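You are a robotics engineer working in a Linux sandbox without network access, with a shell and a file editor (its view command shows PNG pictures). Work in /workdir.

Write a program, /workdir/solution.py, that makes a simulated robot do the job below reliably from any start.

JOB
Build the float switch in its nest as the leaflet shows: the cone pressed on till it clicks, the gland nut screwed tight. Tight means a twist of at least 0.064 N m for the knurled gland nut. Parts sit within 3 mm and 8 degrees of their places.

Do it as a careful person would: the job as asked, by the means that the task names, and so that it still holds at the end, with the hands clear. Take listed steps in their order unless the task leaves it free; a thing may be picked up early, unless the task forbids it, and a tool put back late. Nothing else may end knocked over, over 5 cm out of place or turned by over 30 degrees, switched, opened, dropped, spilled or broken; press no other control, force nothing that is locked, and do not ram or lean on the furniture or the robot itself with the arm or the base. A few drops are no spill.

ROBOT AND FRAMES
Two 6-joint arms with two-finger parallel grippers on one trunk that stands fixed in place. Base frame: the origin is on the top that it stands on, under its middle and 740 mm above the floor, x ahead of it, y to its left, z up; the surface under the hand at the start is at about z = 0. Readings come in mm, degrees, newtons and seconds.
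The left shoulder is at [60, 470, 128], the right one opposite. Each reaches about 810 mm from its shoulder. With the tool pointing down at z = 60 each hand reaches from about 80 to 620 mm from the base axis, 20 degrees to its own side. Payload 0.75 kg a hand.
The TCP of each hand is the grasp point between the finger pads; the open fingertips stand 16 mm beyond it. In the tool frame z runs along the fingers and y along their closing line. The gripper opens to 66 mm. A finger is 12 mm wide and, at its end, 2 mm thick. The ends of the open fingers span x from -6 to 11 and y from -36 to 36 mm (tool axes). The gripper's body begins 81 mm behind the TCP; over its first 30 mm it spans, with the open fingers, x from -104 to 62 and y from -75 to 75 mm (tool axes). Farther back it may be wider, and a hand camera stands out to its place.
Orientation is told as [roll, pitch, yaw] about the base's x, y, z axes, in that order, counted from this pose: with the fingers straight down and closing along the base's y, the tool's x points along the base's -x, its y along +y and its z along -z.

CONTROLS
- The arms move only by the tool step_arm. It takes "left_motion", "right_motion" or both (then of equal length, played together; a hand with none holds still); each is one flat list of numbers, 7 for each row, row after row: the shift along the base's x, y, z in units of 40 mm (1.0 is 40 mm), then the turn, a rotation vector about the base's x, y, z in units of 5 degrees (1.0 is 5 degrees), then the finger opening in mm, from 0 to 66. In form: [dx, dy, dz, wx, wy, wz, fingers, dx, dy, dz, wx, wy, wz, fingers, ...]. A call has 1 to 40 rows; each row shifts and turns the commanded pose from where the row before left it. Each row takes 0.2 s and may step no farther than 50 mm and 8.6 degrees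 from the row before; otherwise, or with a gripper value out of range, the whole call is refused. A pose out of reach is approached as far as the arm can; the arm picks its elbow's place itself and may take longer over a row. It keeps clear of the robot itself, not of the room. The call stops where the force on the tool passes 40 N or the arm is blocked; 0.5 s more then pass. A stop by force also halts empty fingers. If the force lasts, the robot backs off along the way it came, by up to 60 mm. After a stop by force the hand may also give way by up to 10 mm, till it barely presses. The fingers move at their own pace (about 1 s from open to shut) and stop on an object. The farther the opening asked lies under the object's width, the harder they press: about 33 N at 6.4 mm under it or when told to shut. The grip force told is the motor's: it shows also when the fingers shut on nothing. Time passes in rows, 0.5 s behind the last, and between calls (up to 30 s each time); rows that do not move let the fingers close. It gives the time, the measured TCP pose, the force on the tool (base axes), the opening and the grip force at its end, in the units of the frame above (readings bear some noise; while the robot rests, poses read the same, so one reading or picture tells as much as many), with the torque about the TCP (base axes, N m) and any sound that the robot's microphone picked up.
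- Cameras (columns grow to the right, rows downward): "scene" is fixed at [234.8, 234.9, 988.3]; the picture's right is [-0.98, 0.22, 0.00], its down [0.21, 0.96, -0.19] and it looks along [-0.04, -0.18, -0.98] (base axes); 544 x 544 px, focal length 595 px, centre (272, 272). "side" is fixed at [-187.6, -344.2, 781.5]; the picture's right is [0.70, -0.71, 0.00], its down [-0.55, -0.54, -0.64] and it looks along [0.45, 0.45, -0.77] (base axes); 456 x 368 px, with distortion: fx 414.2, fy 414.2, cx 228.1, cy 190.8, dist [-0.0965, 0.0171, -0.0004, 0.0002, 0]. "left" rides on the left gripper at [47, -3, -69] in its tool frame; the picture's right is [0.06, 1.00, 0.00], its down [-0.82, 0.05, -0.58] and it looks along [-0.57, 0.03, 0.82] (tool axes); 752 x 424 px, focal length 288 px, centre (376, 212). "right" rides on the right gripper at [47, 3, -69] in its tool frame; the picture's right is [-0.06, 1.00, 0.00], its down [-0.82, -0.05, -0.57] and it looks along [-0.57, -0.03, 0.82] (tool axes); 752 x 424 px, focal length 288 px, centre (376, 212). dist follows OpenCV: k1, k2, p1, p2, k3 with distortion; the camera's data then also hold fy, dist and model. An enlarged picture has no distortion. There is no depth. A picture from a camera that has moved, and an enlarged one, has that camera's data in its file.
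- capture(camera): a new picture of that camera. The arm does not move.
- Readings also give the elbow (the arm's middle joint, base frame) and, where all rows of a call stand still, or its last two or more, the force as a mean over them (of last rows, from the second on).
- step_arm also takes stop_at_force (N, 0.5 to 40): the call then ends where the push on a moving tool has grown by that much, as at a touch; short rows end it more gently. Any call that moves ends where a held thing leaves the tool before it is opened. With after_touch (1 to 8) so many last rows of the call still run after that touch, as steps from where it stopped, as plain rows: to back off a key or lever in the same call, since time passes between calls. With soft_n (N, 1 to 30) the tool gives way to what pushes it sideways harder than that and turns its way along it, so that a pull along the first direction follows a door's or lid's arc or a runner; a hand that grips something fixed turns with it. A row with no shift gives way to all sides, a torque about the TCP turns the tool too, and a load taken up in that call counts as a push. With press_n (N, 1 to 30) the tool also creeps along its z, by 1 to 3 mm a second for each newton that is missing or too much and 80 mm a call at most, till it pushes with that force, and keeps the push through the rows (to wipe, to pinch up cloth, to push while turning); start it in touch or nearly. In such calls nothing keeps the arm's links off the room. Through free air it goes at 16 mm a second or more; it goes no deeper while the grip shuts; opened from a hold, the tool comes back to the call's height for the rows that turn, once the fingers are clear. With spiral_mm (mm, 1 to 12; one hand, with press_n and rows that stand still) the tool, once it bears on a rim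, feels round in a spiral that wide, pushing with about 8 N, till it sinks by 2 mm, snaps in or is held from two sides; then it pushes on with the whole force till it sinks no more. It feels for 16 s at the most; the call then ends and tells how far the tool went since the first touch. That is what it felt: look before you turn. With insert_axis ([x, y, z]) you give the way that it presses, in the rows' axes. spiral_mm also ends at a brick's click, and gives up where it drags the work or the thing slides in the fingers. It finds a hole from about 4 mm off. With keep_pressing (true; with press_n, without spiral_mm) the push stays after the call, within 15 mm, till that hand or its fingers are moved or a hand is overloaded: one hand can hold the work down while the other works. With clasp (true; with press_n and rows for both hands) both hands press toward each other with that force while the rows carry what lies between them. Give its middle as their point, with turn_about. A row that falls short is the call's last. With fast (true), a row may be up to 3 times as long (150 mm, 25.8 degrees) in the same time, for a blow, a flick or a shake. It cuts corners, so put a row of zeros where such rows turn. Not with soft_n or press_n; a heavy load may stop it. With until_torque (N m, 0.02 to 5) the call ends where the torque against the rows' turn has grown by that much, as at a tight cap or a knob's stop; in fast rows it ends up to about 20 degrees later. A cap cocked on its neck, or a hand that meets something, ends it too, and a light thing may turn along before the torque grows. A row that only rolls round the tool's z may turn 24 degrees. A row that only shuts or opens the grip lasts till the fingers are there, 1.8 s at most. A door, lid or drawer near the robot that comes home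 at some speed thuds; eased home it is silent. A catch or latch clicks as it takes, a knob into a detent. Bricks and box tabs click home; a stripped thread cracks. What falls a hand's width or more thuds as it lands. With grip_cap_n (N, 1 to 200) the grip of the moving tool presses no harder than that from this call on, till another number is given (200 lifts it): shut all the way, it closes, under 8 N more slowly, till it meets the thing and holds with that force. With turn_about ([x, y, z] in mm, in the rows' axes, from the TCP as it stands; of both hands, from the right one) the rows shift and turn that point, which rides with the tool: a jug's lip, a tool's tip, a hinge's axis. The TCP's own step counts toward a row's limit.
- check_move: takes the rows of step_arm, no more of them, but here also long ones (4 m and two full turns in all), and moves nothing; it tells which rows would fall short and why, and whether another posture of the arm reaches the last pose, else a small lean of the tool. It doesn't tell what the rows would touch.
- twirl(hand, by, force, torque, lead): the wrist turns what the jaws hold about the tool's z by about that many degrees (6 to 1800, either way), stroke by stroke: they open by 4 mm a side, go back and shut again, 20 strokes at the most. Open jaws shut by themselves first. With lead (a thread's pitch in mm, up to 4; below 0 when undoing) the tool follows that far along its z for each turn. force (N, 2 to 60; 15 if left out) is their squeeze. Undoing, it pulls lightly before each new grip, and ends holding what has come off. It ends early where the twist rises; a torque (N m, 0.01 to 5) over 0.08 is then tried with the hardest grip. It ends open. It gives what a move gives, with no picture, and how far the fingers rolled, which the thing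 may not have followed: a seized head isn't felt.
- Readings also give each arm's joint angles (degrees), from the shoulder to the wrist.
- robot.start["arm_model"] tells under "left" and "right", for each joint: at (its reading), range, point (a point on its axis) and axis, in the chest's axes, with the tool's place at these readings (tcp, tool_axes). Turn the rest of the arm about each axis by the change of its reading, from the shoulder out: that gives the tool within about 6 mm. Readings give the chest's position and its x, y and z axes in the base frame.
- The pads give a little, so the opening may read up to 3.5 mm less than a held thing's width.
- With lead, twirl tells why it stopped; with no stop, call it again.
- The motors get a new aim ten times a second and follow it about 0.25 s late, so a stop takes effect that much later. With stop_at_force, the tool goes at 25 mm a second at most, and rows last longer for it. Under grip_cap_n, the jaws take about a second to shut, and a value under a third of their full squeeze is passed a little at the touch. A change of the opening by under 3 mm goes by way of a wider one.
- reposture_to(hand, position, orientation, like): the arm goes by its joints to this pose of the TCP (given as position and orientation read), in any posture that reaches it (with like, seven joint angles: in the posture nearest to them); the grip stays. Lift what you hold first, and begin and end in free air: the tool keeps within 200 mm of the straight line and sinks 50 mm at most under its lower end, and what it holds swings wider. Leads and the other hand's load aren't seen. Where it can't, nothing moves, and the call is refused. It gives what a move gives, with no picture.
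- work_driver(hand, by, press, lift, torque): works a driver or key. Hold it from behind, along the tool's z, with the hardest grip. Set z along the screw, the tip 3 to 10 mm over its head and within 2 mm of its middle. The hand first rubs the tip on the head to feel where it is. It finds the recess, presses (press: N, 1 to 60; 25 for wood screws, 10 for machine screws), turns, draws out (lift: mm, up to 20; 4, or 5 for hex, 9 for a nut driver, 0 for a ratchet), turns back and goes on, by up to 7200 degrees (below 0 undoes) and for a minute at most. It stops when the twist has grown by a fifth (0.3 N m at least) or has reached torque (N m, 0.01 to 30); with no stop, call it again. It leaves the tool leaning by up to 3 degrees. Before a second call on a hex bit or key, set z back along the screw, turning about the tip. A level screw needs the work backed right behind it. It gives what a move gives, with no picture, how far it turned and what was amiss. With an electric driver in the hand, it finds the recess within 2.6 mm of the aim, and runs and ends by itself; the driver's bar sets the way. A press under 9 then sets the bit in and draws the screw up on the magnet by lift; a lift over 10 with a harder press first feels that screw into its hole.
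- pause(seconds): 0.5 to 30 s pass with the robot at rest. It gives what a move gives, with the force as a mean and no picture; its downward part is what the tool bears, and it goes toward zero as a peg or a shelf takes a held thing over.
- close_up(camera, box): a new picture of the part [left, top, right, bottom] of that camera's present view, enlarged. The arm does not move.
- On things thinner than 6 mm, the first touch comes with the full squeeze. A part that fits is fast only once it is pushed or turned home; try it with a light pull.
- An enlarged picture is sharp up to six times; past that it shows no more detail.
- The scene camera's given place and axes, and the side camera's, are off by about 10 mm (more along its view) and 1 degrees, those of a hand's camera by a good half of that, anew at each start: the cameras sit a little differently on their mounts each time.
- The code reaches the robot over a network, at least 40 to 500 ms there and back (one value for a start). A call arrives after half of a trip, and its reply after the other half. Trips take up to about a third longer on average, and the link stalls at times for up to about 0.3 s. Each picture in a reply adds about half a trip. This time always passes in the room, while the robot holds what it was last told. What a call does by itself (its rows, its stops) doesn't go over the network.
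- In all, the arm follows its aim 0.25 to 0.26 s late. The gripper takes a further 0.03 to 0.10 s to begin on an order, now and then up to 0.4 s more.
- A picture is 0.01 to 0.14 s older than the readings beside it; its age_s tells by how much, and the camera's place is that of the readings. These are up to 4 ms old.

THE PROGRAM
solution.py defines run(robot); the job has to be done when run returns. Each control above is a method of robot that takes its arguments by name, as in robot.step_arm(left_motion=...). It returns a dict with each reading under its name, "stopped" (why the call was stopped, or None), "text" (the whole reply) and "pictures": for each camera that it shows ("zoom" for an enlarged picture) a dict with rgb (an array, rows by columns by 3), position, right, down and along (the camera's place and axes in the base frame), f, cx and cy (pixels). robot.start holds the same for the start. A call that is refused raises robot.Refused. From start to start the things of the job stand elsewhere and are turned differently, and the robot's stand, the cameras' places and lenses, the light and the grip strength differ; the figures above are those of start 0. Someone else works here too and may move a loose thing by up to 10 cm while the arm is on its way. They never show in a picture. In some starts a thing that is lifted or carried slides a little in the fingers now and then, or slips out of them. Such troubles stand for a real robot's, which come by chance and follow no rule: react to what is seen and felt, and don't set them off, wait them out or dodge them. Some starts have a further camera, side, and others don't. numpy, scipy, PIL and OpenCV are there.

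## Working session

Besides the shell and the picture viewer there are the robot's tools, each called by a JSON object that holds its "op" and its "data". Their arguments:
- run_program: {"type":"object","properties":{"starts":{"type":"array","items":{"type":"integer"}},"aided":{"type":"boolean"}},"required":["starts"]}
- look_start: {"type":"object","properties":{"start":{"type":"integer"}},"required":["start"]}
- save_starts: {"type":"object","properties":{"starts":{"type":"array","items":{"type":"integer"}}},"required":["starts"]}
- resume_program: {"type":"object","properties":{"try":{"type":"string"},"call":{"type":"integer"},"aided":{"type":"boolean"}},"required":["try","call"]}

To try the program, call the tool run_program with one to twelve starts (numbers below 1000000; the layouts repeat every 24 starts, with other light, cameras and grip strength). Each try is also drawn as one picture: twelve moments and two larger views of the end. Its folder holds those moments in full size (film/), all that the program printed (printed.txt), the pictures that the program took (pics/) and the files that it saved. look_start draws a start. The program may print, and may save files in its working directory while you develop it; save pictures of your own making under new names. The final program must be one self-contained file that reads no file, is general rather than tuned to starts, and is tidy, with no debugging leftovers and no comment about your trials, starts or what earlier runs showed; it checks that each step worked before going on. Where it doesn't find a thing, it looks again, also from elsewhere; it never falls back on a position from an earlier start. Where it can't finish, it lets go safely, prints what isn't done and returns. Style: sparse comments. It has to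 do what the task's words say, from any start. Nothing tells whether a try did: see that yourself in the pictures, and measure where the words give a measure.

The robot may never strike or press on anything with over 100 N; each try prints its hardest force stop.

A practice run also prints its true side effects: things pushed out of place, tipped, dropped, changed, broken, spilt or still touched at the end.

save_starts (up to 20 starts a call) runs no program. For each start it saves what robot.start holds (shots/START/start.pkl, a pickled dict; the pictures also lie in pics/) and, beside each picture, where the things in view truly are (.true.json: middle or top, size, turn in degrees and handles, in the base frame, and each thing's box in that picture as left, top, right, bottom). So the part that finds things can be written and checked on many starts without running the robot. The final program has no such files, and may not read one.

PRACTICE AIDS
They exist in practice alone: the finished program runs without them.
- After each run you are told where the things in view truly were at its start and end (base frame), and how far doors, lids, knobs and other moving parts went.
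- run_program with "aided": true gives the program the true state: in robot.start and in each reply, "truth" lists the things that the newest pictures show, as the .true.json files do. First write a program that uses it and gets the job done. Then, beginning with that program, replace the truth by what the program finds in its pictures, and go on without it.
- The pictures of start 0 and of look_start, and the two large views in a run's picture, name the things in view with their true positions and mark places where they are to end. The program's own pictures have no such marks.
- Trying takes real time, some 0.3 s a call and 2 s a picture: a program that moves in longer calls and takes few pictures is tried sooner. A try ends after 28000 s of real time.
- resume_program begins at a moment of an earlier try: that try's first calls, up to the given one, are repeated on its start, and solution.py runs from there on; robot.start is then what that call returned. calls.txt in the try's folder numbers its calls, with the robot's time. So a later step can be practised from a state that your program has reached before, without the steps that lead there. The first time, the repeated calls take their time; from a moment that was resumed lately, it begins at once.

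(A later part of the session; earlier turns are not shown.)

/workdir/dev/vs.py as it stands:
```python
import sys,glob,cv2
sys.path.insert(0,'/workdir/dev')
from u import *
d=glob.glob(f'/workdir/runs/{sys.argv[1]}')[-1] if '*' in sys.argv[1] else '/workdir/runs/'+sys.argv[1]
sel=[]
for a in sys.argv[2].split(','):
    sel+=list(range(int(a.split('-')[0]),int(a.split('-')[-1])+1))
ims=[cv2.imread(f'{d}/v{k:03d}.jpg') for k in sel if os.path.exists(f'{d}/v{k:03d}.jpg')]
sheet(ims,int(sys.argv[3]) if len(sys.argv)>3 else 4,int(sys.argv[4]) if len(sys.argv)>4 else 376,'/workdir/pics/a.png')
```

```bash
cd /workdir && cut -c1-230 runs/023_start23/log.txt | head -150
```

```text
   [1] mast sup 0.75 n 78 loc 0.00 at [-14.39  -4.36   1.22] tilt [0.02 0.2 ] yaw -0
   [2] fingers sup 0.94 n 140 loc 0.00 at [1.72 5.21 4.93] tilt [-0.26 -0.06] yaw -0
   [3] fingers sup 0.84 n 150 loc 0.00 at [ 1.74  3.73 -0.65] tilt [-0.58  0.14] yaw 0
travel(left, [310. 470. 280.]) -> None miss [-0.3 -0.4  0.  -0.  -0.3 -0. ] stance [  0.09 250.3  280.    -0.09   0.3 ] #2(+1) t5
travel(right, [ 310. -470.  280.]) -> None miss [-1.6  1.  -2.4 -0.6  0.2  0.1] stance [ -0.23 251.6  282.4    0.13  -0.2 ] #3(+1) t9
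   [4] nest sup 0.79 n 494 loc 0.75 at [151.18  68.71   1.67] tilt [-0.71 -0.6 ] yaw 89
   [5] cup sup 0.24 n 583 loc 0.91 at [269.5  347.54   4.1 ] tilt [ 0.26 -0.33] yaw 1
   [5] cone sup 0.85 n 285 loc 0.94 at [268.81 354.27   4.92] tilt [-0.37 -0.28] yaw 0
   [6] cup sup 0.77 n 637 loc 0.96 at [109.07 -58.54   1.35] tilt [-0.36  0.16] yaw -0
   [6] cone sup 0.55 n 298 loc 0.96 at [104.43 -58.26  -5.09] tilt [1.   0.09] yaw 1
   [7] carrier sup 0.84 n 150 loc 0.69 at [281.8   17.19   0.73] tilt [0.22 0.33] yaw 48
   [8] guide sup 0.81 n 216 loc 0.66 at [164.72 283.57   1.24] tilt [-0.1 -0.1] yaw -0
   [9] rest sup 0.72 n 162 loc 0.95 at [ 197.5  -174.38   -4.63] tilt [0.59 0.08] yaw 179
   [10] nut sup 0.35 n 62 loc 0.68 at [218.56 148.69   0.35] tilt [0.06 0.  ] yaw 0
   [11] gasket sup 0.51 n 319 loc 0.84 at [120.56 160.09  -0.96] tilt [-0.61  0.44] yaw 1
   [12] ball sup 0.57 n 29 loc 0.85 at [ 191.16 -119.4     0.15] tilt [ 0.   -0.01] yaw -0
survey((nest, cup, guide, ball, carrier, gasket, cone, nut)) -> None {'nest': [151.0, 68.0, 0.0], 'cone': [269.0, 354.0, 0.0], 'cup': [109.0, -58.0, 0.0], 'carrier': [282.0, 17.0, 0.0], 'guide': [165.0, 284.0, 0.0], 'rest': [198.0
== (cup) #14 t9
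choose(cup, [109.09 -58.48   0.  ], True) -> ((left, 0.17, 0.00), 45.02)  #14(+0) t9
travel(left, [156.07  67.93 150.  ]) -> None miss [ 2.07 -3.37  4.1  -0.5   0.1  -0.1 ] stance [-76.73 409.63 145.9   76.83  -0.1 ] #15(+1) t24
   [13] fingers sup 0.94 n 218 loc 0.00 at [-0.05  0.04  0.13] tilt [-0.08 -0.05] yaw 0
   [14] nest sup 0.83 n 255 loc 0.90 at [160.34  62.22  -4.46] tilt [-2.12  0.16] yaw 85
travel(left, [149.41  70.66 115.  ]) -> None miss [ 0.72 -0.77  0.14 -0.56  0.    0.22] stance [ -77.45  408.32  114.86 -162.77   -0.49] #19(+2) t36
   [15] nest sup 0.82 n 488 loc 0.92 at [149.5   67.26   0.21] tilt [-1.4   0.19] yaw 88
travel(left, [148.88  62.94 115.  ]) -> None miss [-0.76  1.65  0.03  0.46 -0.57  0.4 ] stance [-77.63 418.42 114.97 -42.77  -0.69] #21(+1) t43
   [16] nest sup 0.80 n 488 loc 0.90 at [151.82  65.92  -0.41] tilt [-0.64 -0.25] yaw 88
practise(left) -> None  #22(+8) t43
choose(cup, [108.86 -58.85   0.  ], True) -> ((left, 0.17, 0.00), 45.11)  #22(+0) t43
travel(left, [110.34 -58.59  94.  ]) -> None miss [-0.31 -0.98  4.89 -0.11  0.35 -0.06] stance [-84.52 530.03  89.11  94.58  -0.37] #23(+1) t49
   [17] cup sup 0.71 n 506 loc 0.95 at [113.94 -59.39   1.29] tilt [0.6  0.08] yaw -0
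settle([112.33 -58.29  74.02], 2.00) -> None miss [-0.21  0.15  2.04] [-0.27  0.38 -0.35] #26(+2) t53
   [18] cup sup 0.70 n 670 loc 0.94 at [110.72 -58.53   0.84] tilt [ 0.28 -0.08] yaw -0
settle([111.98 -58.67  70.49], 1.20) -> None miss [-0.22 -0.08 -0.32] [-0.3   0.39 -0.23] #27(+0) t53
settle([111.98 -58.67  54.49], 0.90) -> None miss [-0.57 -0.63 -0.42] [-0.28 -0.    0.23] #31(+3) t59
pick(cup) -> True gap 51.4 offsets [ 1.3   0.48 -0.08 -3.07  1.59 -2.88] #33(+19) t63
== (left) #33 t63
travel(left, [151.85  68.77  87.22]) -> None miss [ 0.01  1.13 -5.34  0.41  0.24 -0.1 ] stance [-77.14 412.71  92.57  97.18  -0.14] #34(+1) t67
   [19] cup sup 0.68 n 617 loc 0.00 at [ 2.4  -0.08 52.93] tilt [-0.18  0.16] yaw -170
   [19] nest sup 0.81 n 173 loc 0.00 at [149.86  67.92   0.06] tilt [ 0.02 -0.11] yaw 89
landmark(left, ., cup, [149.6   68.03   8.  ]) -> [149.86  67.89   8.03]  #35(+0) t67
settle([151.98  68.59  75.76], 1.00, [ 2.4  -0.08 52.93], 2) -> None miss [ 0.05  0.29 -0.41] [ 0.15  0.08 -0.04] #37(+2) t71
   [20] cup sup 0.69 n 617 loc 0.00 at [ 2.42 -0.07 52.94] tilt [-0.21  0.16] yaw -170
   [20] nest sup 0.82 n 179 loc 0.00 at [149.78  67.88  -0.14] tilt [ 0.02 -0.18] yaw 89
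landmark(left, ., cup, [149.86  67.89   8.03]) -> [149.79  67.82   7.93]  #38(+0) t71
settle([151.91  68.51  75.68], 0.45, [ 2.42 -0.07 52.94], 2.50) -> None miss [ 0.05  0.14 -0.15] [ 0.16 -0.02 -0.13] #38(+0) t71
line_up(left, [149.86  67.89   8.03]) -> [149.79  67.82   7.93] gap 51.4 F [ 0.4 -2.5  2.5] foot [149.75  67.68  22.89] tilt [0.02 0.16] #38(+3) t71
bear(3) -> True z 61.8 F [ 0.3 -5.8 16.8] Mz 0.06 q6 -94 lag [ 0.25 -0.92  0.3  -0.13 -0.79  0.22] #41(+1) t77
bear(0) -> True z 61.9 F [ 1.1 -3.6  3.9] Mz 0.01 q6 -94 lag [ 0.26  0.16 -0.26 -0.14 -0.68  0.23] #42(+1) t79
   [21] cup sup 0.72 n 518 loc 0.00 at [ 2.4  -0.09 52.91] tilt [-0.19  0.16] yaw -170
insert(left, [149.79  67.82   7.93]) -> True gap 51.4 F [ 1.1 -3.6  3.9] foot [150.16  67.45   8.83] tilt [ 0.16 -0.01] #43(+5) t79
travel(left, [172.15  76.24 120.  ]) -> None miss [ 1.52 -0.21  0.18 -0.23 -0.18 -0.01] stance [-74.3  408.81 119.82  94.31   0.09] #46(+1) t86
   [22] nest sup 0.77 n 264 loc 0.00 at [149.65  68.58  -0.24] tilt [ 0.03 -0.14] yaw 89
landmark(left, ., cup, [149.6   68.03   8.  ]) -> [149.66  68.53   7.88]  #47(+0) t86
   [23] cup sup 0.69 n 608 loc 0.00 at [149.74  68.47   8.51] tilt [-0.01 -0.16] yaw 94
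inspect(left, cup) -> True  #47(+2) t86
fit_in(left) -> None  #47(+14) t86
add(cup) -> None  #47(+33) t86
== (guide) #47 t86
choose(guide, [163.   284.25   0.  ], True) -> ((left, 4.54, 0.00), 80.11)  #47(+0) t86
travel(left, [162.74 282.78  94.  ]) -> None miss [-1.97  1.93 -6.72  0.86  0.19 -0.35] stance [-61.03 216.2  100.72 -38.62  -0.82] #48(+1) t91
   [24] guide sup 0.72 n 253 loc 0.53 at [157.87 283.43   0.82] tilt [-0.29 -0.26] yaw -0
settle([156.54 283.71  72.7 ], 2.00) -> None miss [ 1.22 -1.52  2.02] [-0.25 -0.51  0.36] #51(+2) t95
   [25] guide sup 0.62 n 419 loc 0.53 at [156.85 285.04   0.28] tilt [-0.26 -0.21] yaw -0
settle([156.28 283.77  70.12], 1.20) -> None miss [-0.39  0.13 -0.11] [-0.19 -0.47  0.31] #55(+3) t100
settle([156.28 283.77  56.12], 0.90) -> None miss [-0.68 -0.56  0.75] [-0.84 -0.02 -0.45] #57(+1) t103
pick(guide) -> True gap 26.3 offsets [ 1.41  0.83  0.47 -3.21  1.43 -3.75] #59(+12) t107
== (left) #59 t107
travel(left, [148.19  68.66 127.39]) -> None miss [ 1.01  0.08  7.01 -0.6  -0.06 -0.51] stance [-77.75 410.77 120.37 -41.49   1.01] #60(+1) t111
   [26] guide sup 0.66 n 262 loc 0.00 at [ 1.07 -0.1  54.96] tilt [0.33 0.08] yaw 80
   [26] cup sup 0.76 n 377 loc 0.00 at [148.69  69.39   8.37] tilt [-0.1  -0.35] yaw 95
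landmark(left, ., guide, [148.99  70.21  12.  ]) -> [148.66  69.29  12.19]  #61(+0) t111
settle([147.99  68.08 127.14], 1.50, [ 1.07 -0.1  54.96], 4) -> None miss [-0.15 -0.36  1.69] [-0.01 -0.06  0.21] #64(+3) t116
settle([147.99  68.08  82.64], 1.00, [ 1.07 -0.1  54.96], 2) -> None miss [ 0.42 -0.71  1.28] [-0.58 -0.16 -0.07] #66(+2) t120
   [27] guide sup 0.45 n 262 loc 0.00 at [ 1.03 -0.05 54.88] tilt [ 0.42 -0.  ] yaw 80
   [27] cup sup 0.75 n 403 loc 0.00 at [148.77  69.5    8.56] tilt [-0.18 -0.36] yaw 95
landmark(left, ., guide, [148.66  69.29  12.19]) -> [148.72  69.4   12.28]  #67(+0) t120
settle([148.05  68.13  82.65], 0.45, [ 1.03 -0.05 54.88], 2.50) -> None miss [-0.04 -0.01  1.2 ] [-0.41 -0.05 -0.17] #68(+1) t122
line_up(left, [148.66  69.29  12.19]) -> [148.72  69.4   12.28] gap 26.3 F [-2.   6.9  0.5] foot [148.76  69.41  26.58] tilt [ 0.05 -0.41] #68(+7) t122
   [28] guide sup 0.42 n 255 loc 0.00 at [ 0.9   0.16 54.83] tilt [ 0.51 -0.13] yaw 80
insert(left, [148.72  69.4   12.28]) -> True gap 26.3 F [-0.8 -2.5  9.2] foot [148.73  69.78  11.86] tilt [ 0.02 -0.15] #71(+3) t126
travel(left, [136.99  49.42 124.  ]) -> None miss [ 0.3   0.89 -0.53 -0.07 -0.13  0.11] stance [-79.69 428.39 124.53 -40.42  -0.  ] #74(+1) t133
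   [29] cup sup 0.05 n 499 loc 0.00 at [145.81  69.22   8.08] tilt [-0.04  0.03] yaw 95
   [29] nest sup 0.46 n 253 loc 0.00 at [149.07  69.85  -1.11] tilt [-0.24  0.05] yaw 90
landmark(left, ., guide, [148.99  70.21  12.  ]) -> [148.99  69.87  11.44]  #75(+0) t133
   [30] guide sup 0.01 n 232 loc 0.00 at [149.49  69.62  13.88] tilt [-1.35 -1.24] yaw 95
travel(left, [172.99  70.21 124.  ]) -> None miss [ 0.62  1.86 -0.83  0.55  0.42 -0.2 ] stance [-74.37 417.07 124.83  74.56  -0.42] #76(+1) t139
   [31] cup sup 0.04 n 515 loc 0.00 at [148.73  71.36   8.07] tilt [0.02 0.01] yaw 95
   [31] nest sup 0.57 n 283 loc 0.00 at [149.93  70.1   -0.45] tilt [-0.16  0.03] yaw 90
landmark(left, ., guide, [148.99  70.21  12.  ]) -> [149.87  70.11  11.78]  #77(+0) t139
   [32] guide sup 0.03 n 226 loc 0.00 at [147.08  70.91  12.69] tilt [-5.16  2.74] yaw 95
travel(left, [136.99  90.99 124.  ]) -> None miss [-0.88 -0.03 -1.36 -0.34  0.07  0.08] stance [ -78.39  386.89  125.36 -161.69   -0.26] #79(+2) t151
   [33] cup sup 0.04 n 461 loc 0.00 at [150.94  70.4    8.13] tilt [ 0.02 -0.03] yaw 95
   [33] nest sup 0.49 n 255 loc 0.00 at [148.79  70.65  -0.77] tilt [-0.26 -0.13] yaw 91
landmark(left, ., guide, [148.99  70.21  12.  ]) -> [148.7   70.6   11.62]  #80(+0) t151
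   [34] guide sup 0.04 n 183 loc 0.00 at [149.29  67.46  12.12] tilt [ 2.63 -7.01] yaw 95
inspect(left, guide) -> False  #80(+7) t151
fit_in(left) FAILED the ball guide doesn't sit in its place #80 t151
add(guide) FAILED the ball guide doesn't sit in its place #80 t151
!! the ball guide doesn't sit in its place; trying again
back_off() -> None  #82(+2) t160
== (guide) #82 t160
travel(left, [136.99  90.99 124.  ]) -> None miss [-0.98  0.58 -3.95  0.14 -0.03 -0.11] stance [ -78.39  387.51  127.95 -161.5     0.11] #83(+1) t162
   [35] cup sup 0.04 n 456 loc 0.00 at [148.5   67.44   8.06] tilt [ 0.   -0.01] yaw 95
   [35] nest sup 0.49 n 258 loc 0.00 at [148.82  71.06  -0.9 ] tilt [-0.31 -0.14] yaw 91
landmark(left, ., guide, [148.99  70.21  12.  ]) -> [148.71  71.01  11.55]  #84(+0) t162
   [36] guide sup 0.04 n 180 loc 0.00 at [149.31  67.48  10.84] tilt [ 2.2  -6.52] yaw 95
travel(left, [172.99  70.21 124.  ]) -> None miss [ 1.87 -0.88  2.03  0.37  0.13  0.47] stance [-74.43 414.09 121.97  73.96  -0.14] #86(+2) t174
   [37] cup sup 0.03 n 527 loc 0.00 at [147.6   73.05   7.73] tilt [-0.04  0.01] yaw 95
   [37] nest sup 0.56 n 283 loc 0.00 at [149.69  70.16  -0.27] tilt [-0.06 -0.01] yaw 90
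landmark(left, ., guide, [148.99  70.21  12.  ]) -> [149.67  70.15  11.87]  #87(+0) t174
   [38] guide sup 0.02 n 202 loc 0.00 at [146.45  71.68  11.  ] tilt [-6.29  2.2 ] yaw 95
travel(left, [128.2   58.21 124.  ]) -> None miss [-0.26  0.82  0.2  -0.15 -0.58 -0.24] stance [-80.58 418.25 123.8  -69.19  -0.43] #88(+1) t182
   [39] cup sup 0.05 n 474 loc 0.00 at [146.65  72.57   8.29] tilt [-0.03  0.04] yaw 95
   [39] nest sup 0.50 n 256 loc 0.00 at [149.05  69.95  -0.62] tilt [ 0.01 -0.04] yaw 90
landmark(left, ., guide, [148.99  70.21  12.  ]) -> [149.05  69.94  11.69]  #89(+0) t182
   [40] guide sup 0.09 n 198 loc 0.00 at [150.07  74.38  14.58] tilt [2.58 7.11] yaw 96
inspect(left, guide) -> False  #89(+7) t182
travel(left, [310. 470. 280.]) -> None miss [-0.86 -1.9  -1.94 -0.32  0.77  0.06] stance [  0.43 250.86 281.94  -0.49  -0.76] #90(+1) t190
   [41] guide sup 0.06 n 92 loc 0.47 at [ 605.13 -116.56    0.6 ] tilt [-0.05  0.01] yaw 0
   [42] guide sup 0.00 n 0 loc 0.21 at [ 10.   -44.56  -0.  ] tilt [0. 0.] yaw 0
   [43] guide sup 0.10 n 48 loc 0.47 at [600.27 275.4    1.03] tilt [ 0.02 -0.  ] yaw 0
   [44] guide sup 0.03 n 254 loc 0.38 at [604.66 -55.64   0.53] tilt [0.03 0.03] yaw -0
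travel(right, [ 264.79 -326.61  280.  ]) -> None miss [ 2.79  0.09 -1.    0.06 -0.08  0.1 ] stance [ 35.35 247.67 281.    -0.45   0.1 ] #96(+1) t196
travel(left, [264.79 326.61 280.  ]) -> None miss [-0.95  0.36  0.67 -0.01 -0.22 -0.31] stance [-34.94 250.99 279.33   0.25   0.19] #97(+1) t199
   [45] guide sup 0.05 n 97 loc 0.47 at [ 605.06 -115.89    0.6 ] tilt [0.02 0.  ] yaw 0
   [46] guide sup 0.00 n 0 loc 0.21 at [ 10.   -44.56  -0.  ] tilt [0. 0.] yaw 0
   [47] guide sup 0.10 n 48 loc 0.47 at [600.28 274.83   0.95] tilt [ 0.01 -0.  ] yaw -0
   [48] guide sup 0.03 n 254 loc 0.38 at [604.62 -55.92   0.43] tilt [0.02 0.03] yaw -0
travel(left, [264.79 613.39 280.  ]) -> None miss [ 4.09  1.73 -1.5  -0.1   0.25  0.4 ] stance [ 35.22 245.66 281.5   -0.62  -0.26] #103(+1) t205
travel(right, [ 264.79 -613.39  280.  ]) -> None miss [ 0.89  0.61  2.   -0.09 -0.3  -0.2 ] stance [-35.23 249.62 278.     0.43   0.3 ] #104(+1) t209
   [49] guide sup 0.06 n 96 loc 0.47 at [ 605.1  -116.12    0.63] tilt [0.04 0.02] yaw 0
   [50] guide sup 0.00 n 0 loc 0.21 at [ 10.   -44.56  -0.  ] tilt [0. 0.] yaw 0
   [51] guide sup 0.10 n 48 loc 0.47 at [600.28 275.11   0.95] tilt [ 0.02 -0.01] yaw -0
   [52] guide sup 0.03 n 252 loc 0.38 at [604.61 -45.26   0.52] tilt [-0.06 -0.04] yaw 0
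travel(right, [ 185.   -253.49  280.  ]) -> None miss [-2.7  -5.19 -1.3  -0.22  0.01  0.3 ] stance [ 60.06 255.85 281.3   -0.36  -0.2 ] #110(+1) t217
travel(left, [185.   253.49 280.  ]) -> None miss [-0.45  6.41  0.28 -0.1  -0.29 -0.41] stance [-60.63 255.79 279.72   1.04   0.24] #111(+1) t221
   [53] guide sup 0.05 n 97 loc 0.47 at [ 605.07 -116.07    0.62] tilt [ 0.04 -0.  ] yaw -0
   [54] guide sup 0.00 n 0 loc 0.21 at [ 10.   -44.56  -0.  ] tilt [0. 0.] yaw 0
   [55] guide sup 0.10 n 48 loc 0.47 at [600.24 275.55   1.08] tilt [ 0.02 -0.01] yaw 0
   [56] guide sup 0.03 n 254 loc 0.38 at [604.67 -56.63   0.56] tilt [0.04 0.01] yaw 0
travel(right, [ 310. -470.  280.]) -> None miss [ 4.3  0.4 -1.4 -0.   0.2 -0.5] stance [ -0.09 245.7  281.4    0.59  -0.2 ] #117(+1) t228
travel(left, [359.08 330.54 230.  ]) -> None miss [ 4.25 -2.54 -0.04 -0.44  0.08  0.43] stance [-24.91 325.08 230.04  -0.52   0.11] #118(+1) t231
   [57] guide sup 0.05 n 143 loc 0.32 at [593.44 198.11   3.22] tilt [0.75 0.37] yaw 1
   [58] guide sup 0.00 n 0 loc 0.23 at [581.28 541.01   0.  ] tilt [0. 0.] yaw 0
   [59] guide sup 0.00 n 0 loc 0.18 at [581.33 341.15  -0.  ] tilt [0. 0.] yaw 0
   [60] guide sup 0.00 n 0 loc 0.11 at [590.24 653.94   0.  ] tilt [0. 0.] yaw 0
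travel(left, [203.39 265.21 230.  ]) -> None miss [ 0.03  1.97 -1.98  0.43 -0.06 -0.13] stance [-55.26 251.6  231.98   0.39  -0.32] #124(+1) t237
   [61] guide sup 0.27 n 116 loc 0.52 at [589.52  47.14   4.9 ] tilt [-1.2  -0.58] yaw 2
   [62] guide sup 0.10 n 121 loc 0.26 at [589.78  24.67   4.37] tilt [0.39 0.11] yaw 0
   [63] guide sup 0.09 n 96 loc 0.32 at [ 401.01 -256.11   -1.51] tilt [-0.05  0.08] yaw -1
```

```bash
cd /workdir && python3 dev/vs.py 023_start23 21,23,27,28,29,31 2 1500; sed -n 68,82p runs/023_start23/calls.txt | cut -c1-200
```

```text
68 121.9 s step_arm
69 123.6 s step_arm
70 125.9 s step_arm
71 126.3 s close_up
72 128.2 s step_arm
73 130.3 s step_arm
74 133.4 s step_arm
75 133.9 s close_up
76 139.2 s step_arm
77 139.6 s close_up
78 149.3 s step_arm
79 150.8 s step_arm
80 151.2 s close_up
81 157.8 s step_arm
82 160.1 s step_arm
```

View /workdir/pics/a.png

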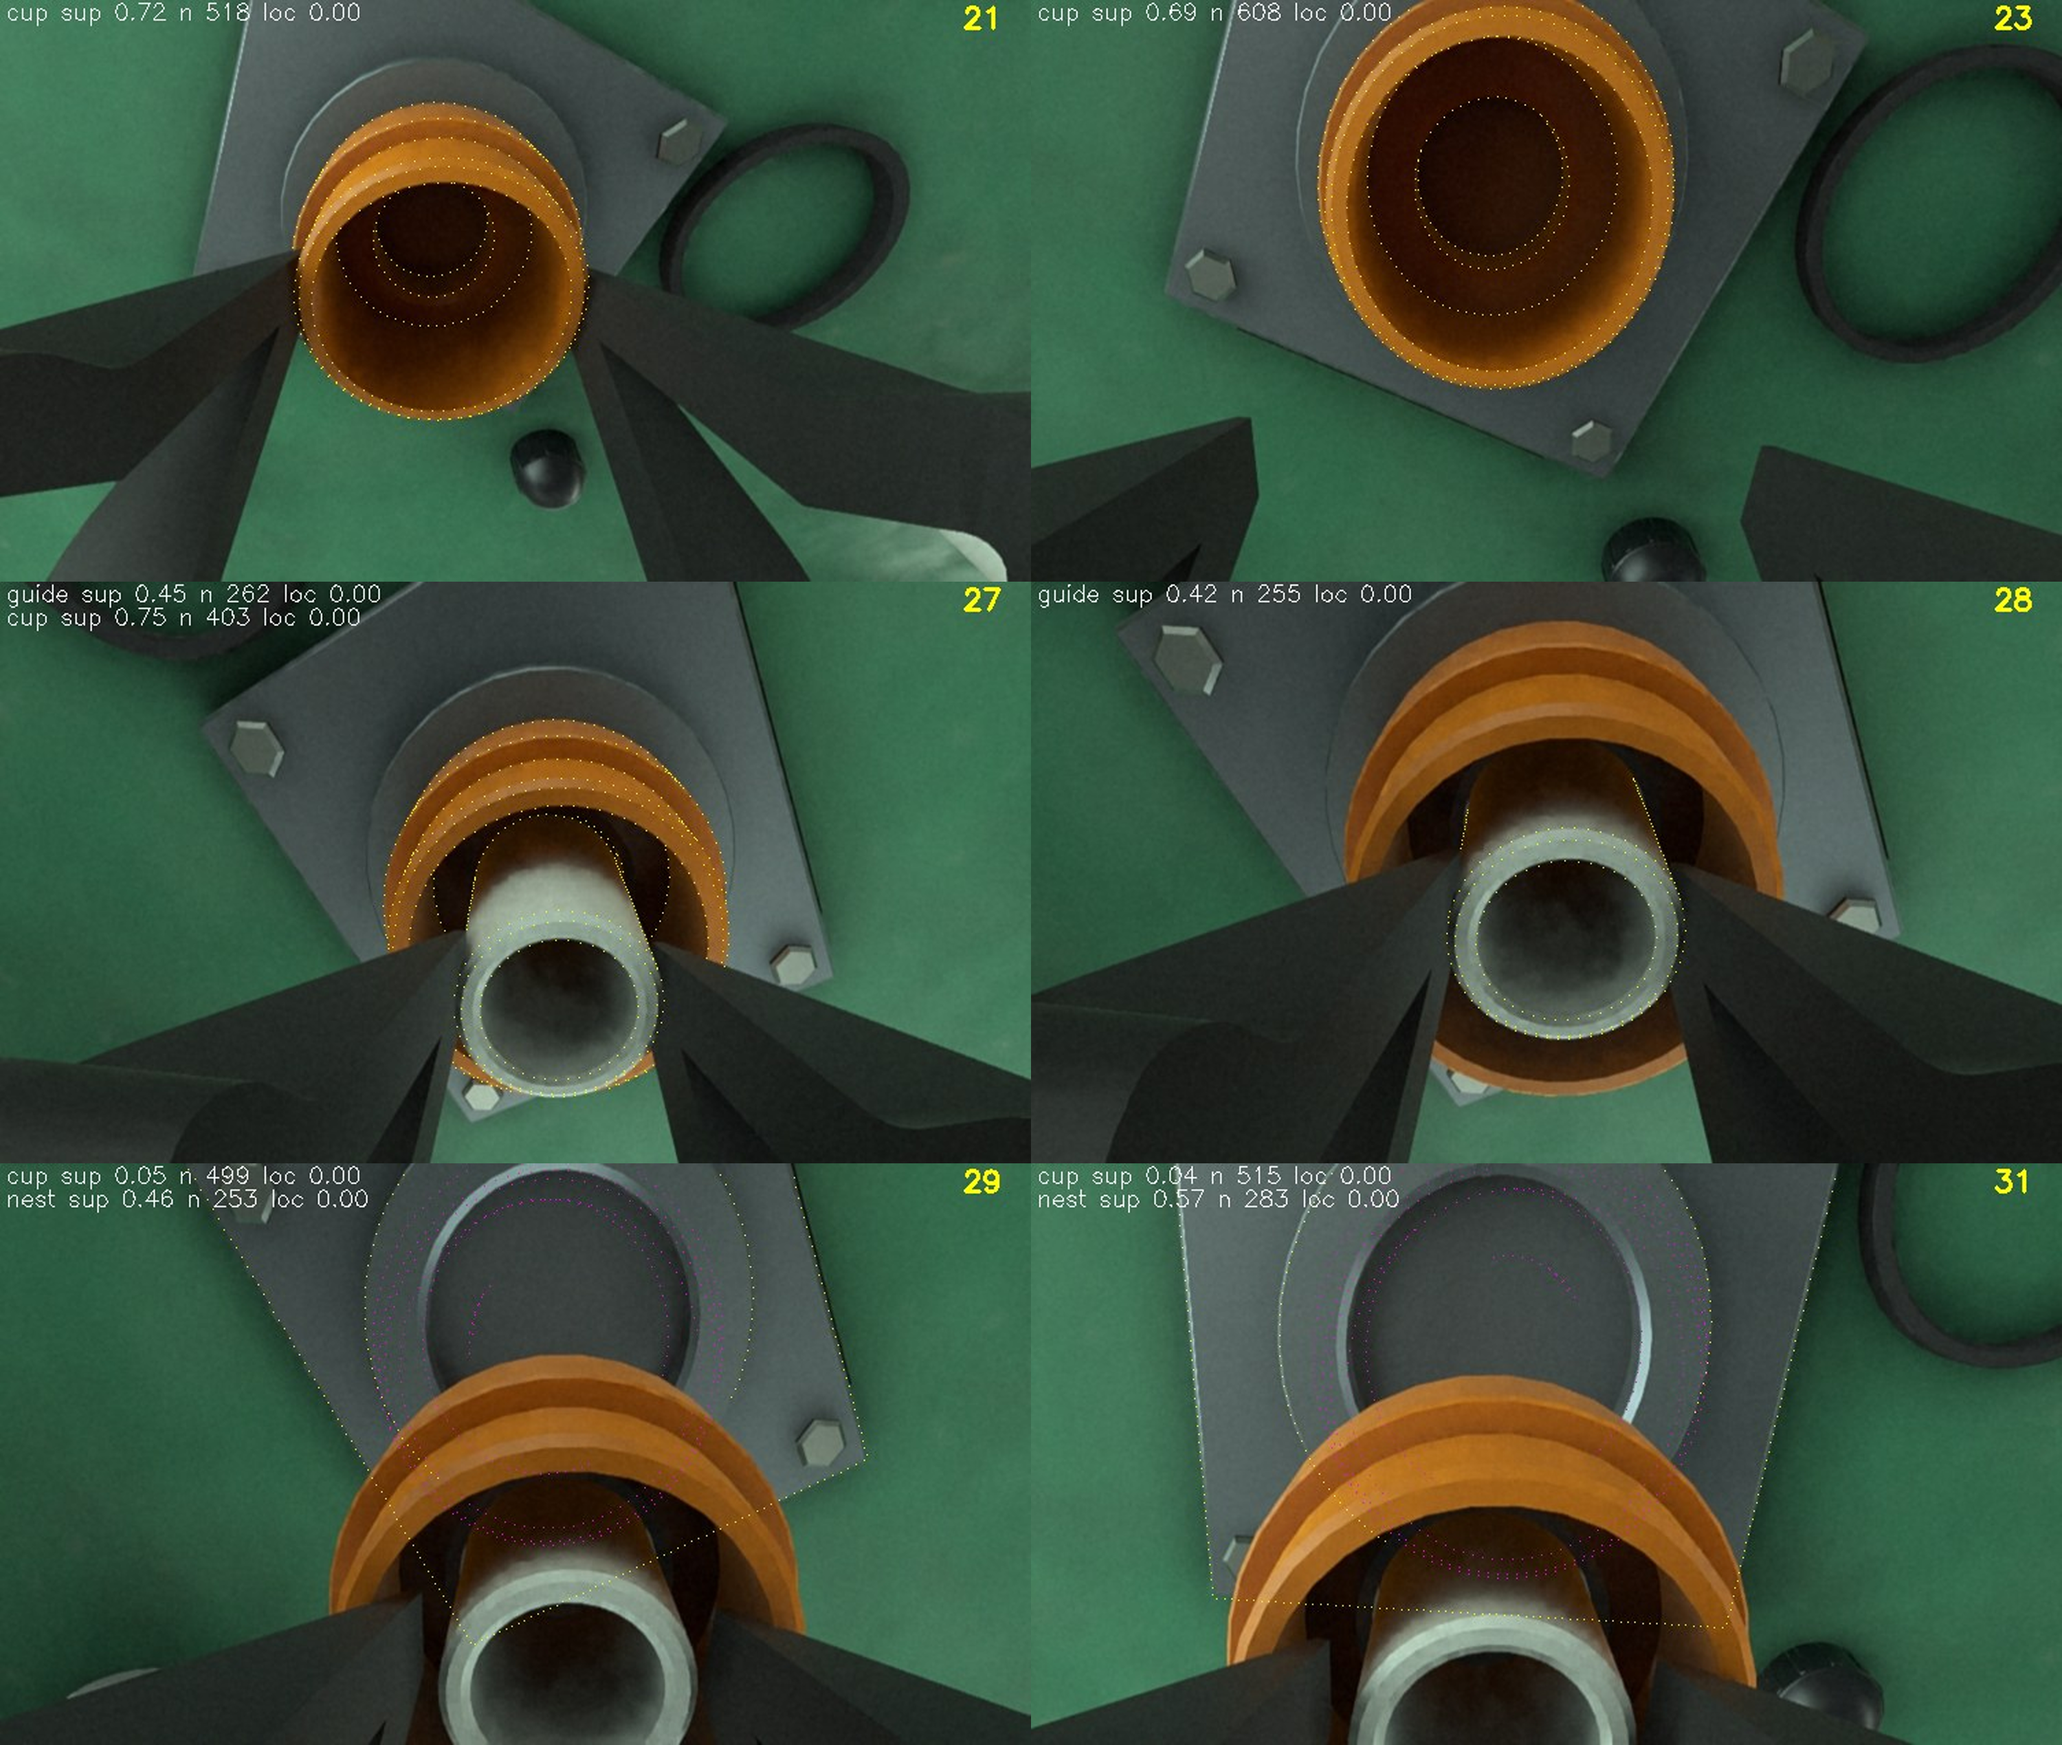

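```bash
cd /workdir && grep -n "" runs/023_start4/log.txt | cut -c1-230 | sed -n 14,135p
```

```text
14:   [10] nut sup 0.45 n 41 loc 0.74 at [138.48 274.88  -0.93] tilt [0.22 0.01] yaw 0
15:   [11] gasket sup 0.50 n 268 loc 0.69 at [254.16  25.87  -4.69] tilt [-0.04 -0.93] yaw 1
16:survey((nest, cup, guide, ball, carrier, gasket, cone, nut)) -> None {'nest': [99.0, 17.0, 0.0], 'cone': [224.0, -94.0, 0.0], 'cup': [141.0, -332.0, 0.0], 'carrier': [56.0, -244.0, 0.0], 'guide': [-39.0, 187.0, 0.0], 'rest': [1
17:choose(ball, [88.44 19.78  8.  ], False) -> ((left, 6.11, 0.42), 31.84)  #13(+0) t10
18:travel(left, [104.01  17.33 150.  ]) -> None miss [ 1.01 -3.07  4.   -0.9   0.4   0.3 ] stance [-84.55 451.44 146.    84.25  -0.4 ] #14(+1) t23
19:   [12] fingers sup 0.89 n 215 loc 0.00 at [ 0.01  0.06 -0.02] tilt [ 0.   -0.19] yaw 0
20:   [13] nest sup 0.82 n 262 loc 0.88 at [116.51  29.03  -3.42] tilt [-2.14 -2.51] yaw 90
21:travel(left, [ 94.73  19.62 115.  ]) -> None miss [ 0.83 -1.2   0.57 -0.54 -0.39 -0.46] stance [ -85.7   450.25  114.43 -123.84   -0.61] #17(+1) t33
22:   [14] nest sup 0.81 n 474 loc 0.92 at [95.88 16.46  0.2 ] tilt [-1.3  -0.17] yaw 89
23:travel(left, [101.75  34.16 113.75]) -> None miss [-0.53 -1.81 -0.77  0.64 -0.13  0.35] stance [-84.45 435.88 114.52 -15.9  -12.66] #19(+1) t40
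24:   [15] nest sup 0.80 n 429 loc 0.87 at [99.29 15.71 -0.79] tilt [ 0.09 -0.17] yaw 90
25:practise(left) -> None  #20(+7) t40
26:choose(ball, [88.32 20.08  8.  ], False) -> ((left, 6.11, 0.42), 31.74)  #20(+0) t40
27:travel(left, [96.08 18.71 85.63]) -> None miss [-0.83 -1.63  1.84 -0.64  1.11 -0.13] stance [-85.32 450.96  83.8   75.45  23.02] #21(+1) t48
28:   [16] nest sup 0.78 n 291 loc 0.87 at [99.84 18.52 -0.15] tilt [ 0.11 -0.2 ] yaw 90
29:settle([96.98 19.36 50.6 ], 2.00) -> None miss [-0.65  1.   -0.19] [ 0.06 -0.08 -0.26] #23(+1) t50
30:   [17] nest sup 0.76 n 278 loc 0.88 at [100.02  18.13   0.47] tilt [ 0.11 -0.15] yaw 89
31:settle([97.05 19.07 47.95], 1.20) -> None miss [-0.24 -0.46  1.44] [-0.35 -0.25 -0.19] #26(+2) t53
32:settle([97.05 19.07 28.95], 0.90) -> None miss [-0.44 -0.21  1.5 ] [-0.28 -0.17 -0.26] #29(+2) t58
33:pick(ball, False) -> False gap 18.1 offsets [ 0.27  0.82  0.45 -3.21 -1.67  1.1 ] #31(+18) t61
34:choose(ball, [ 35. 140.   0.]) -> ((left, 2.27, 0.21), 31.45)  #31(+0) t61
35:travel(left, [ 43.28 138.65  44.84]) -> None miss [-1.17  4.41 -4.18  0.46  0.13 -0.36] stance [-92.67 335.92  49.02  84.07  23.92] #32(+1) t66
36:settle([ 43.28 138.65  24.84], 3.00) -> None miss [ 0.13 -2.94  0.97] [-0.42  0.36  0.02] #34(+2) t69
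37:   [18] ball sup 0.39 n 50 loc 0.81 at [ 35.14 139.23  -0.69] tilt [0. 0.] yaw 90
38:set_down(left) -> None  #38(+7) t75
39:== (cup) #38 t75
40:choose(cup, [ 140.55 -332.14    0.  ], True) -> ((right, 0.35, 0.00), 27.75)  #38(+0) t75
41:travel(left, [310.1 469.8 280. ]) -> None miss [-3.44  0.17 -3.53  0.58  0.11  0.57] stance [ -0.04 253.44 283.53  -0.54  -0.12] #39(+1) t82
42:travel(right, [104.33  17.65 150.  ]) -> None miss [ 1.93  1.85  5.1   0.4   0.4  -0.3 ] stance [ 85.03 487.84 144.9  -84.73  -0.4 ] #40(+1) t88
43:   [19] fingers sup 0.89 n 214 loc 0.00 at [-0.02 -0.02  0.3 ] tilt [0.34 0.02] yaw -0
44:   [20] nest sup 0.76 n 251 loc 0.76 at [82.58 16.25  3.17] tilt [ 6.33 -0.84] yaw 86
45:travel(right, [ 95.02  19.93 115.  ]) -> None miss [-1.63  1.13  1.32  0.91 -0.45  0.26] stance [ 85.73 490.37 113.68  64.02   0.07] #43(+1) t97
46:   [21] nest sup 0.80 n 464 loc 0.85 at [98.35 17.25  0.63] tilt [ 0.44 -0.37] yaw 89
47:travel(right, [107.81  32.05 113.75]) -> None miss [ 0.43 -3.36 -0.23  0.11  0.89  0.23] stance [ 84.66 507.82 113.98 155.11 -11.65] #45(+1) t104
48:   [22] nest sup 0.70 n 546 loc 0.86 at [99.75 15.93 -0.4 ] tilt [ 0.29 -0.37] yaw 89
49:practise(right) -> None  #46(+7) t104
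50:choose(cup, [ 137.98 -333.67    0.  ], True) -> ((right, 1.75, 0.00), 26.93)  #46(+0) t104
51:travel(right, [ 137.72 -332.19   94.  ]) -> None miss [ 1.92  3.99 -0.48 -1.91  0.43 -0.17] stance [ 60.54 153.93  94.48  39.62  -1.81] #47(+1) t112
52:   [23] cup sup 0.67 n 464 loc 0.95 at [ 146.59 -331.99    0.58] tilt [0.42 0.31] yaw -0
53:settle([ 146.6  -329.7    73.12], 2.00) -> None miss [1.44 1.32 0.29] [0.16 0.15 0.17] #49(+1) t114
54:   [24] cup sup 0.65 n 694 loc 0.94 at [ 146.88 -331.14    0.16] tilt [0.31 0.22] yaw -0
55:settle([ 146.83 -329.55   70.05], 1.20) -> None miss [ 0.26 -0.04 -0.07] [ 0.49 -0.18 -0.08] #52(+2) t117
56:settle([ 146.83 -329.55   54.05], 0.90) -> None miss [ 0.58 -0.08  0.37] [ 0.02 -0.13 -0.07] #54(+1) t120
57:pick(cup) -> True gap 51.0 offsets [ 2.07 -0.56 -0.34 -5.73 -0.33 -0.99] #56(+18) t124
58:== (right) #56 t124
59:travel(right, [100.64  18.63  87.82]) -> None miss [ 6.06 -0.09 11.18  0.05  0.1   0.01] stance [ 85.97 490.13  76.64 -45.49  -0.03] #57(+1) t130
60:   [25] cup sup 0.67 n 541 loc 0.00 at [ 1.39 -1.14 53.94] tilt [-0.14  1.47] yaw -80
61:   [25] nest sup 0.75 n 219 loc 0.00 at [99.5  17.97 -0.04] tilt [ 0.29 -0.1 ] yaw 90
62:landmark(right, ., cup, [99.07 17.34  8.  ]) -> [99.6  17.93  7.98]  #58(+0) t130
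63:settle([100.71  18.56  76.74], 1.00, [ 1.39 -1.14 53.94], 2) -> None miss [-0.21 -0.46  1.61] [ 0.34  0.21 -0.01] #60(+2) t134
64:   [26] cup sup 0.68 n 539 loc 0.00 at [ 1.42 -1.25 53.92] tilt [-0.15  1.64] yaw -80
65:   [26] nest sup 0.70 n 213 loc 0.00 at [99.58 18.02  0.12] tilt [ 0.37 -0.06] yaw 90
66:landmark(right, ., cup, [99.6  17.93  7.98]) -> [99.71 18.    8.06]  #61(+0) t134
67:settle([100.87  18.61  76.79], 0.45, [ 1.42 -1.25 53.92], 2.50) -> None miss [ 0.09 -0.34  1.59] [0.45 0.28 0.  ] #61(+0) t134
68:line_up(right, [99.6  17.93  7.98]) -> [99.71 18.    8.06] gap 51.0 F [ 0.9 10.6 -2.9] foot [99.61 18.34 21.27] tilt [-0.28  0.45] #61(+3) t134
69:bear(3) -> True z 62.8 F [-1.1  1.1  7.9] Mz -0.03 q6 45 lag [-0.02 -0.82  0.31 -0.24 -0.71  0.02] #64(+1) t140
70:bear(0) -> True z 63.0 F [-0.2  0.4 -0.5] Mz 0.03 q6 45 lag [-0.01  0.53 -0.14 -0.18 -0.79  0.12] #65(+1) t141
71:   [27] cup sup 0.68 n 504 loc 0.00 at [ 1.84 -1.22 53.91] tilt [-0.76  1.59] yaw -80
72:insert(right, [99.71 18.    8.06]) -> True gap 51.0 F [-0.2  0.4 -0.5] foot [100.14  18.09   8.73] tilt [0.61 0.19] #66(+5) t141
73:travel(right, [117.45  32.76 120.  ]) -> None miss [ 0.49  0.65 -0.8   0.03  0.05  0.18] stance [ 83.54 505.53 120.8  -43.72  -0.02] #69(+1) t149
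74:   [28] nest sup 0.74 n 272 loc 0.00 at [99.2  17.98 -0.23] tilt [ 0.29 -0.16] yaw 90
75:landmark(right, ., cup, [99.07 17.34  8.  ]) -> [99.3  17.93  7.88]  #70(+0) t149
76:   [29] cup sup 0.68 n 604 loc 0.00 at [99.8  18.11  8.74] tilt [0.75 0.16] yaw 95
77:inspect(right, cup) -> True  #70(+2) t149
78:fit_in(right) -> None  #70(+14) t149
79:add(cup) -> None  #70(+32) t149
80:== (guide) #70 t149
81:choose(guide, [-40.97 185.29   0.  ], True) -> ((left, 5.93, 0.00), 33.59)  #70(+0) t149
82:travel(right, [ 310.1 -470.2  280. ]) -> None miss [-0.78  0.38 -5.77 -0.06  0.45 -0.02] stance [ -0.09 250.78 285.77   0.11  -0.45] #71(+1) t156
83:travel(left, [-39.56 184.77  94.  ]) -> None miss [ 0.22 -1.28 -2.85  0.49  0.34  0.29] stance [-109.39  300.81   96.85   89.1    -0.49] #72(+1) t161
84:   [30] guide sup 0.00 n 0 loc 0.00 at [-67.35 170.34  -0.  ] tilt [0. 0.] yaw 0
85:pick(guide) FAILED the ball guide isn't where it was #73 t161
86:add(guide) FAILED the ball guide isn't where it was #73 t161
87:!! the ball guide isn't where it was; trying again
88:back_off() -> None  #75(+2) t166
89:== (guide) #75 t166
90:travel(left, [310.1 469.8 280. ]) -> None miss [-6.71 -2.12 -1.68  0.62  0.23  0.11] stance [  0.47 256.72 281.68  -0.59  -0.23] #76(+1) t172
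91:   [31] guide sup 0.78 n 179 loc 0.65 at [-54.73  94.77   0.19] tilt [0.11 0.05] yaw 0
92:survey((guide)) -> None {'nest': [99.0, 17.0, 0.0], 'cone': [226.0, -91.0, 0.0], 'carrier': [60.0, -244.0, 0.0], 'rest': [150.0, -220.0, 0.0], 'nut': [136.0, 276.0, 0.0], 'gasket': [255.0, 29.0, 0.0], 'ball': [35.0, 139.0, 0.0]
93:choose(guide, [-54.76  94.74   0.  ], True) -> ((left, 2.44, 0.00), 25.63)  #78(+0) t172
94:travel(left, [-55.91  95.71  94.  ]) -> None miss [-1.13 -7.95 -1.12 -0.78  0.29  0.11] stance [-107.42  383.74   95.12 -112.69   -0.28] #80(+2) t184
95:   [32] guide sup 0.74 n 246 loc 0.56 at [-55.19  96.92   0.59] tilt [-0.09  0.15] yaw 0
96:settle([-55.64  97.25  73.56], 2.00) -> None miss [0.55 0.25 0.24] [0.08 0.04 0.02] #83(+2) t187
97:   [33] guide sup 0.68 n 376 loc 0.50 at [-54.24  96.13   0.77] tilt [-0.06  0.12] yaw 0
98:settle([-55.34  97.12  70.65], 1.20) -> None miss [ 0.26 -0.63 -0.16] [-0.18  0.08 -0.2 ] #85(+1) t189
99:settle([-55.34  97.12  56.65], 0.90) -> None miss [-0.39  0.35  0.23] [-0.51  0.18 -0.31] #87(+1) t192
100:pick(guide) -> True gap 26.7 offsets [ 0.42  0.67  0.25 -3.31 -1.61  0.65] #89(+14) t196
101:== (left) #89 t196
102:travel(left, [100.83  16.91 127.27]) -> None miss [-1.01  1.01 -1.61  0.78  0.51 -0.11] stance [-84.75 455.82 128.88  54.75  -1.  ] #90(+1) t204
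103:   [34] guide sup 0.55 n 304 loc 0.00 at [ 1.36 -0.   55.03] tilt [-0.37 -0.09] yaw -40
104:   [34] cup sup 0.76 n 377 loc 0.00 at [100.76  17.37   8.66] tilt [ 0.14 -0.  ] yaw 95
105:landmark(left, ., guide, [100.05  17.21  12.  ]) -> [100.8   17.37  12.33]  #91(+0) t204
106:settle([101.72  16.94 127.37], 1.50, [ 1.36 -0.   55.03], 4) -> None miss [0.94 0.79 0.75] [ 0.12 -0.03  0.01] #92(+1) t206
107:settle([101.72  16.94  82.87], 1.00, [ 1.36 -0.   55.03], 2) -> None miss [0.3  0.2  0.48] [ 0.02 -0.09 -0.1 ] #95(+3) t211
108:   [35] guide sup 0.44 n 306 loc 0.00 at [ 1.37  0.02 54.93] tilt [-0.37 -0.09] yaw -40
109:   [35] cup sup 0.76 n 414 loc 0.00 at [101.03  17.55   9.09] tilt [ 0.2  -0.05] yaw 95
110:landmark(left, ., guide, [100.8   17.37  12.33]) -> [101.09  17.54  12.54]  #96(+0) t211
111:settle([102.    17.09  82.98], 0.45, [ 1.37  0.02 54.93], 2.50) -> None miss [0.12 0.03 0.31] [-0.11 -0.13 -0.19] #98(+2) t214
112:line_up(left, [100.8   17.37  12.33]) -> [101.09  17.54  12.54] gap 26.7 F [-0.2 -0.8  2.4] foot [100.96  17.51  27.74] tilt [ 0.13 -0.11] #98(+7) t214
113:   [36] guide sup 0.42 n 236 loc 0.00 at [ 1.36 -0.02 54.99] tilt [-0.34 -0.04] yaw -40
114:insert(left, [101.09  17.54  12.54]) -> True gap 26.7 F [ 0.1 -3.7 11.7] foot [101.21  18.2   12.12] tilt [-0.16 -0.11] #101(+3) t219
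115:travel(left, [120.84   5.21 124.  ]) -> None miss [-2.26  0.12 -3.78  0.27  0.1  -0.28] stance [-82.28 468.97 127.78  52.56  -0.22] #104(+1) t226
116:   [37] cup sup 0.03 n 376 loc 0.00 at [99.12 20.51  7.59] tilt [0.04 0.04] yaw 95
117:   [37] nest sup 0.44 n 276 loc 0.00 at [99.99 17.21  0.15] tilt [ 0.02 -0.01] yaw 90
118:landmark(left, ., guide, [100.05  17.21  12.  ]) -> [99.99 17.21 12.07]  #105(+0) t226
119:   [38] guide sup 0.08 n 206 loc 0.00 at [100.7   19.44  14.86] tilt [-3.03  5.79] yaw 95
120:travel(left, [112.05  37.99 124.  ]) -> None miss [ 1.3   0.53  0.14 -0.57 -0.09  0.41] stance [-83.32 435.3  123.86 142.91  -0.44] #106(+1) t231
121:   [39] cup sup 0.03 n 401 loc 0.00 at [96.7  15.3   8.01] tilt [-0.06 -0.02] yaw 95
122:   [39] nest sup 0.37 n 261 loc 0.00 at [99.9  17.74 -0.1 ] tilt [ 0.08 -0.04] yaw 90
123:landmark(left, ., guide, [100.05  17.21  12.  ]) -> [99.93 17.73 11.95]  #107(+0) t231
124:   [40] guide sup 0.03 n 294 loc 0.00 at [101.6   21.57  16.17] tilt [3.14 5.27] yaw 95
125:travel(left, [ 91.84  39.76 124.  ]) -> None miss [-3.04 -0.59 -3.31  0.24 -0.18 -0.63] stance [ -85.37  430.86  127.31 -164.      0.16] #109(+2) t244
126:   [41] cup sup 0.04 n 405 loc 0.00 at [100.11  13.56   7.97] tilt [ 0.02 -0.03] yaw 95
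127:   [41] nest sup 0.35 n 265 loc 0.00 at [99.5  17.69 -0.15] tilt [-0.18 -0.03] yaw 90
128:landmark(left, ., guide, [100.05  17.21  12.  ]) -> None  #110(+0) t244
129:inspect(left, guide) -> False  #110(+7) t244
130:fit_in(left) FAILED the ball guide doesn't sit in its place #110 t244
131:add(guide) FAILED the ball guide doesn't sit in its place #110 t244
132:!! the ball guide doesn't sit in its place; trying again
133:back_off() -> None  #112(+2) t253
134:== (guide) #112 t253
135:travel(left, [ 91.84  39.76 124.  ]) -> None miss [ 0.61  0.09 -5.71  0.66  0.08 -0.14] stance [ -85.86  431.26  129.71 -164.01    0.65] #113(+1) t256
```

```bash
cd /workdir && ls runs/023_start23 | head -20; grep -n "guide" dev/e[4-6].py | head -20; ls runs/014_start23 | head
```

```text
calls.txt
film
film.png
log.txt
pics
printed.txt
solution.py
state_14.pkl
state_179.pkl
state_269.pkl
state_33.pkl
state_331.pkl
state_406.pkl
state_47.pkl
state_59.pkl
state_82.pkl
steps.pkl
v001.jpg
v002.jpg
v003.jpg
calls.txt
film
film.png
log.txt
pics
printed.txt
solution.py
v001.jpg
v002.jpg
v003.jpg
```

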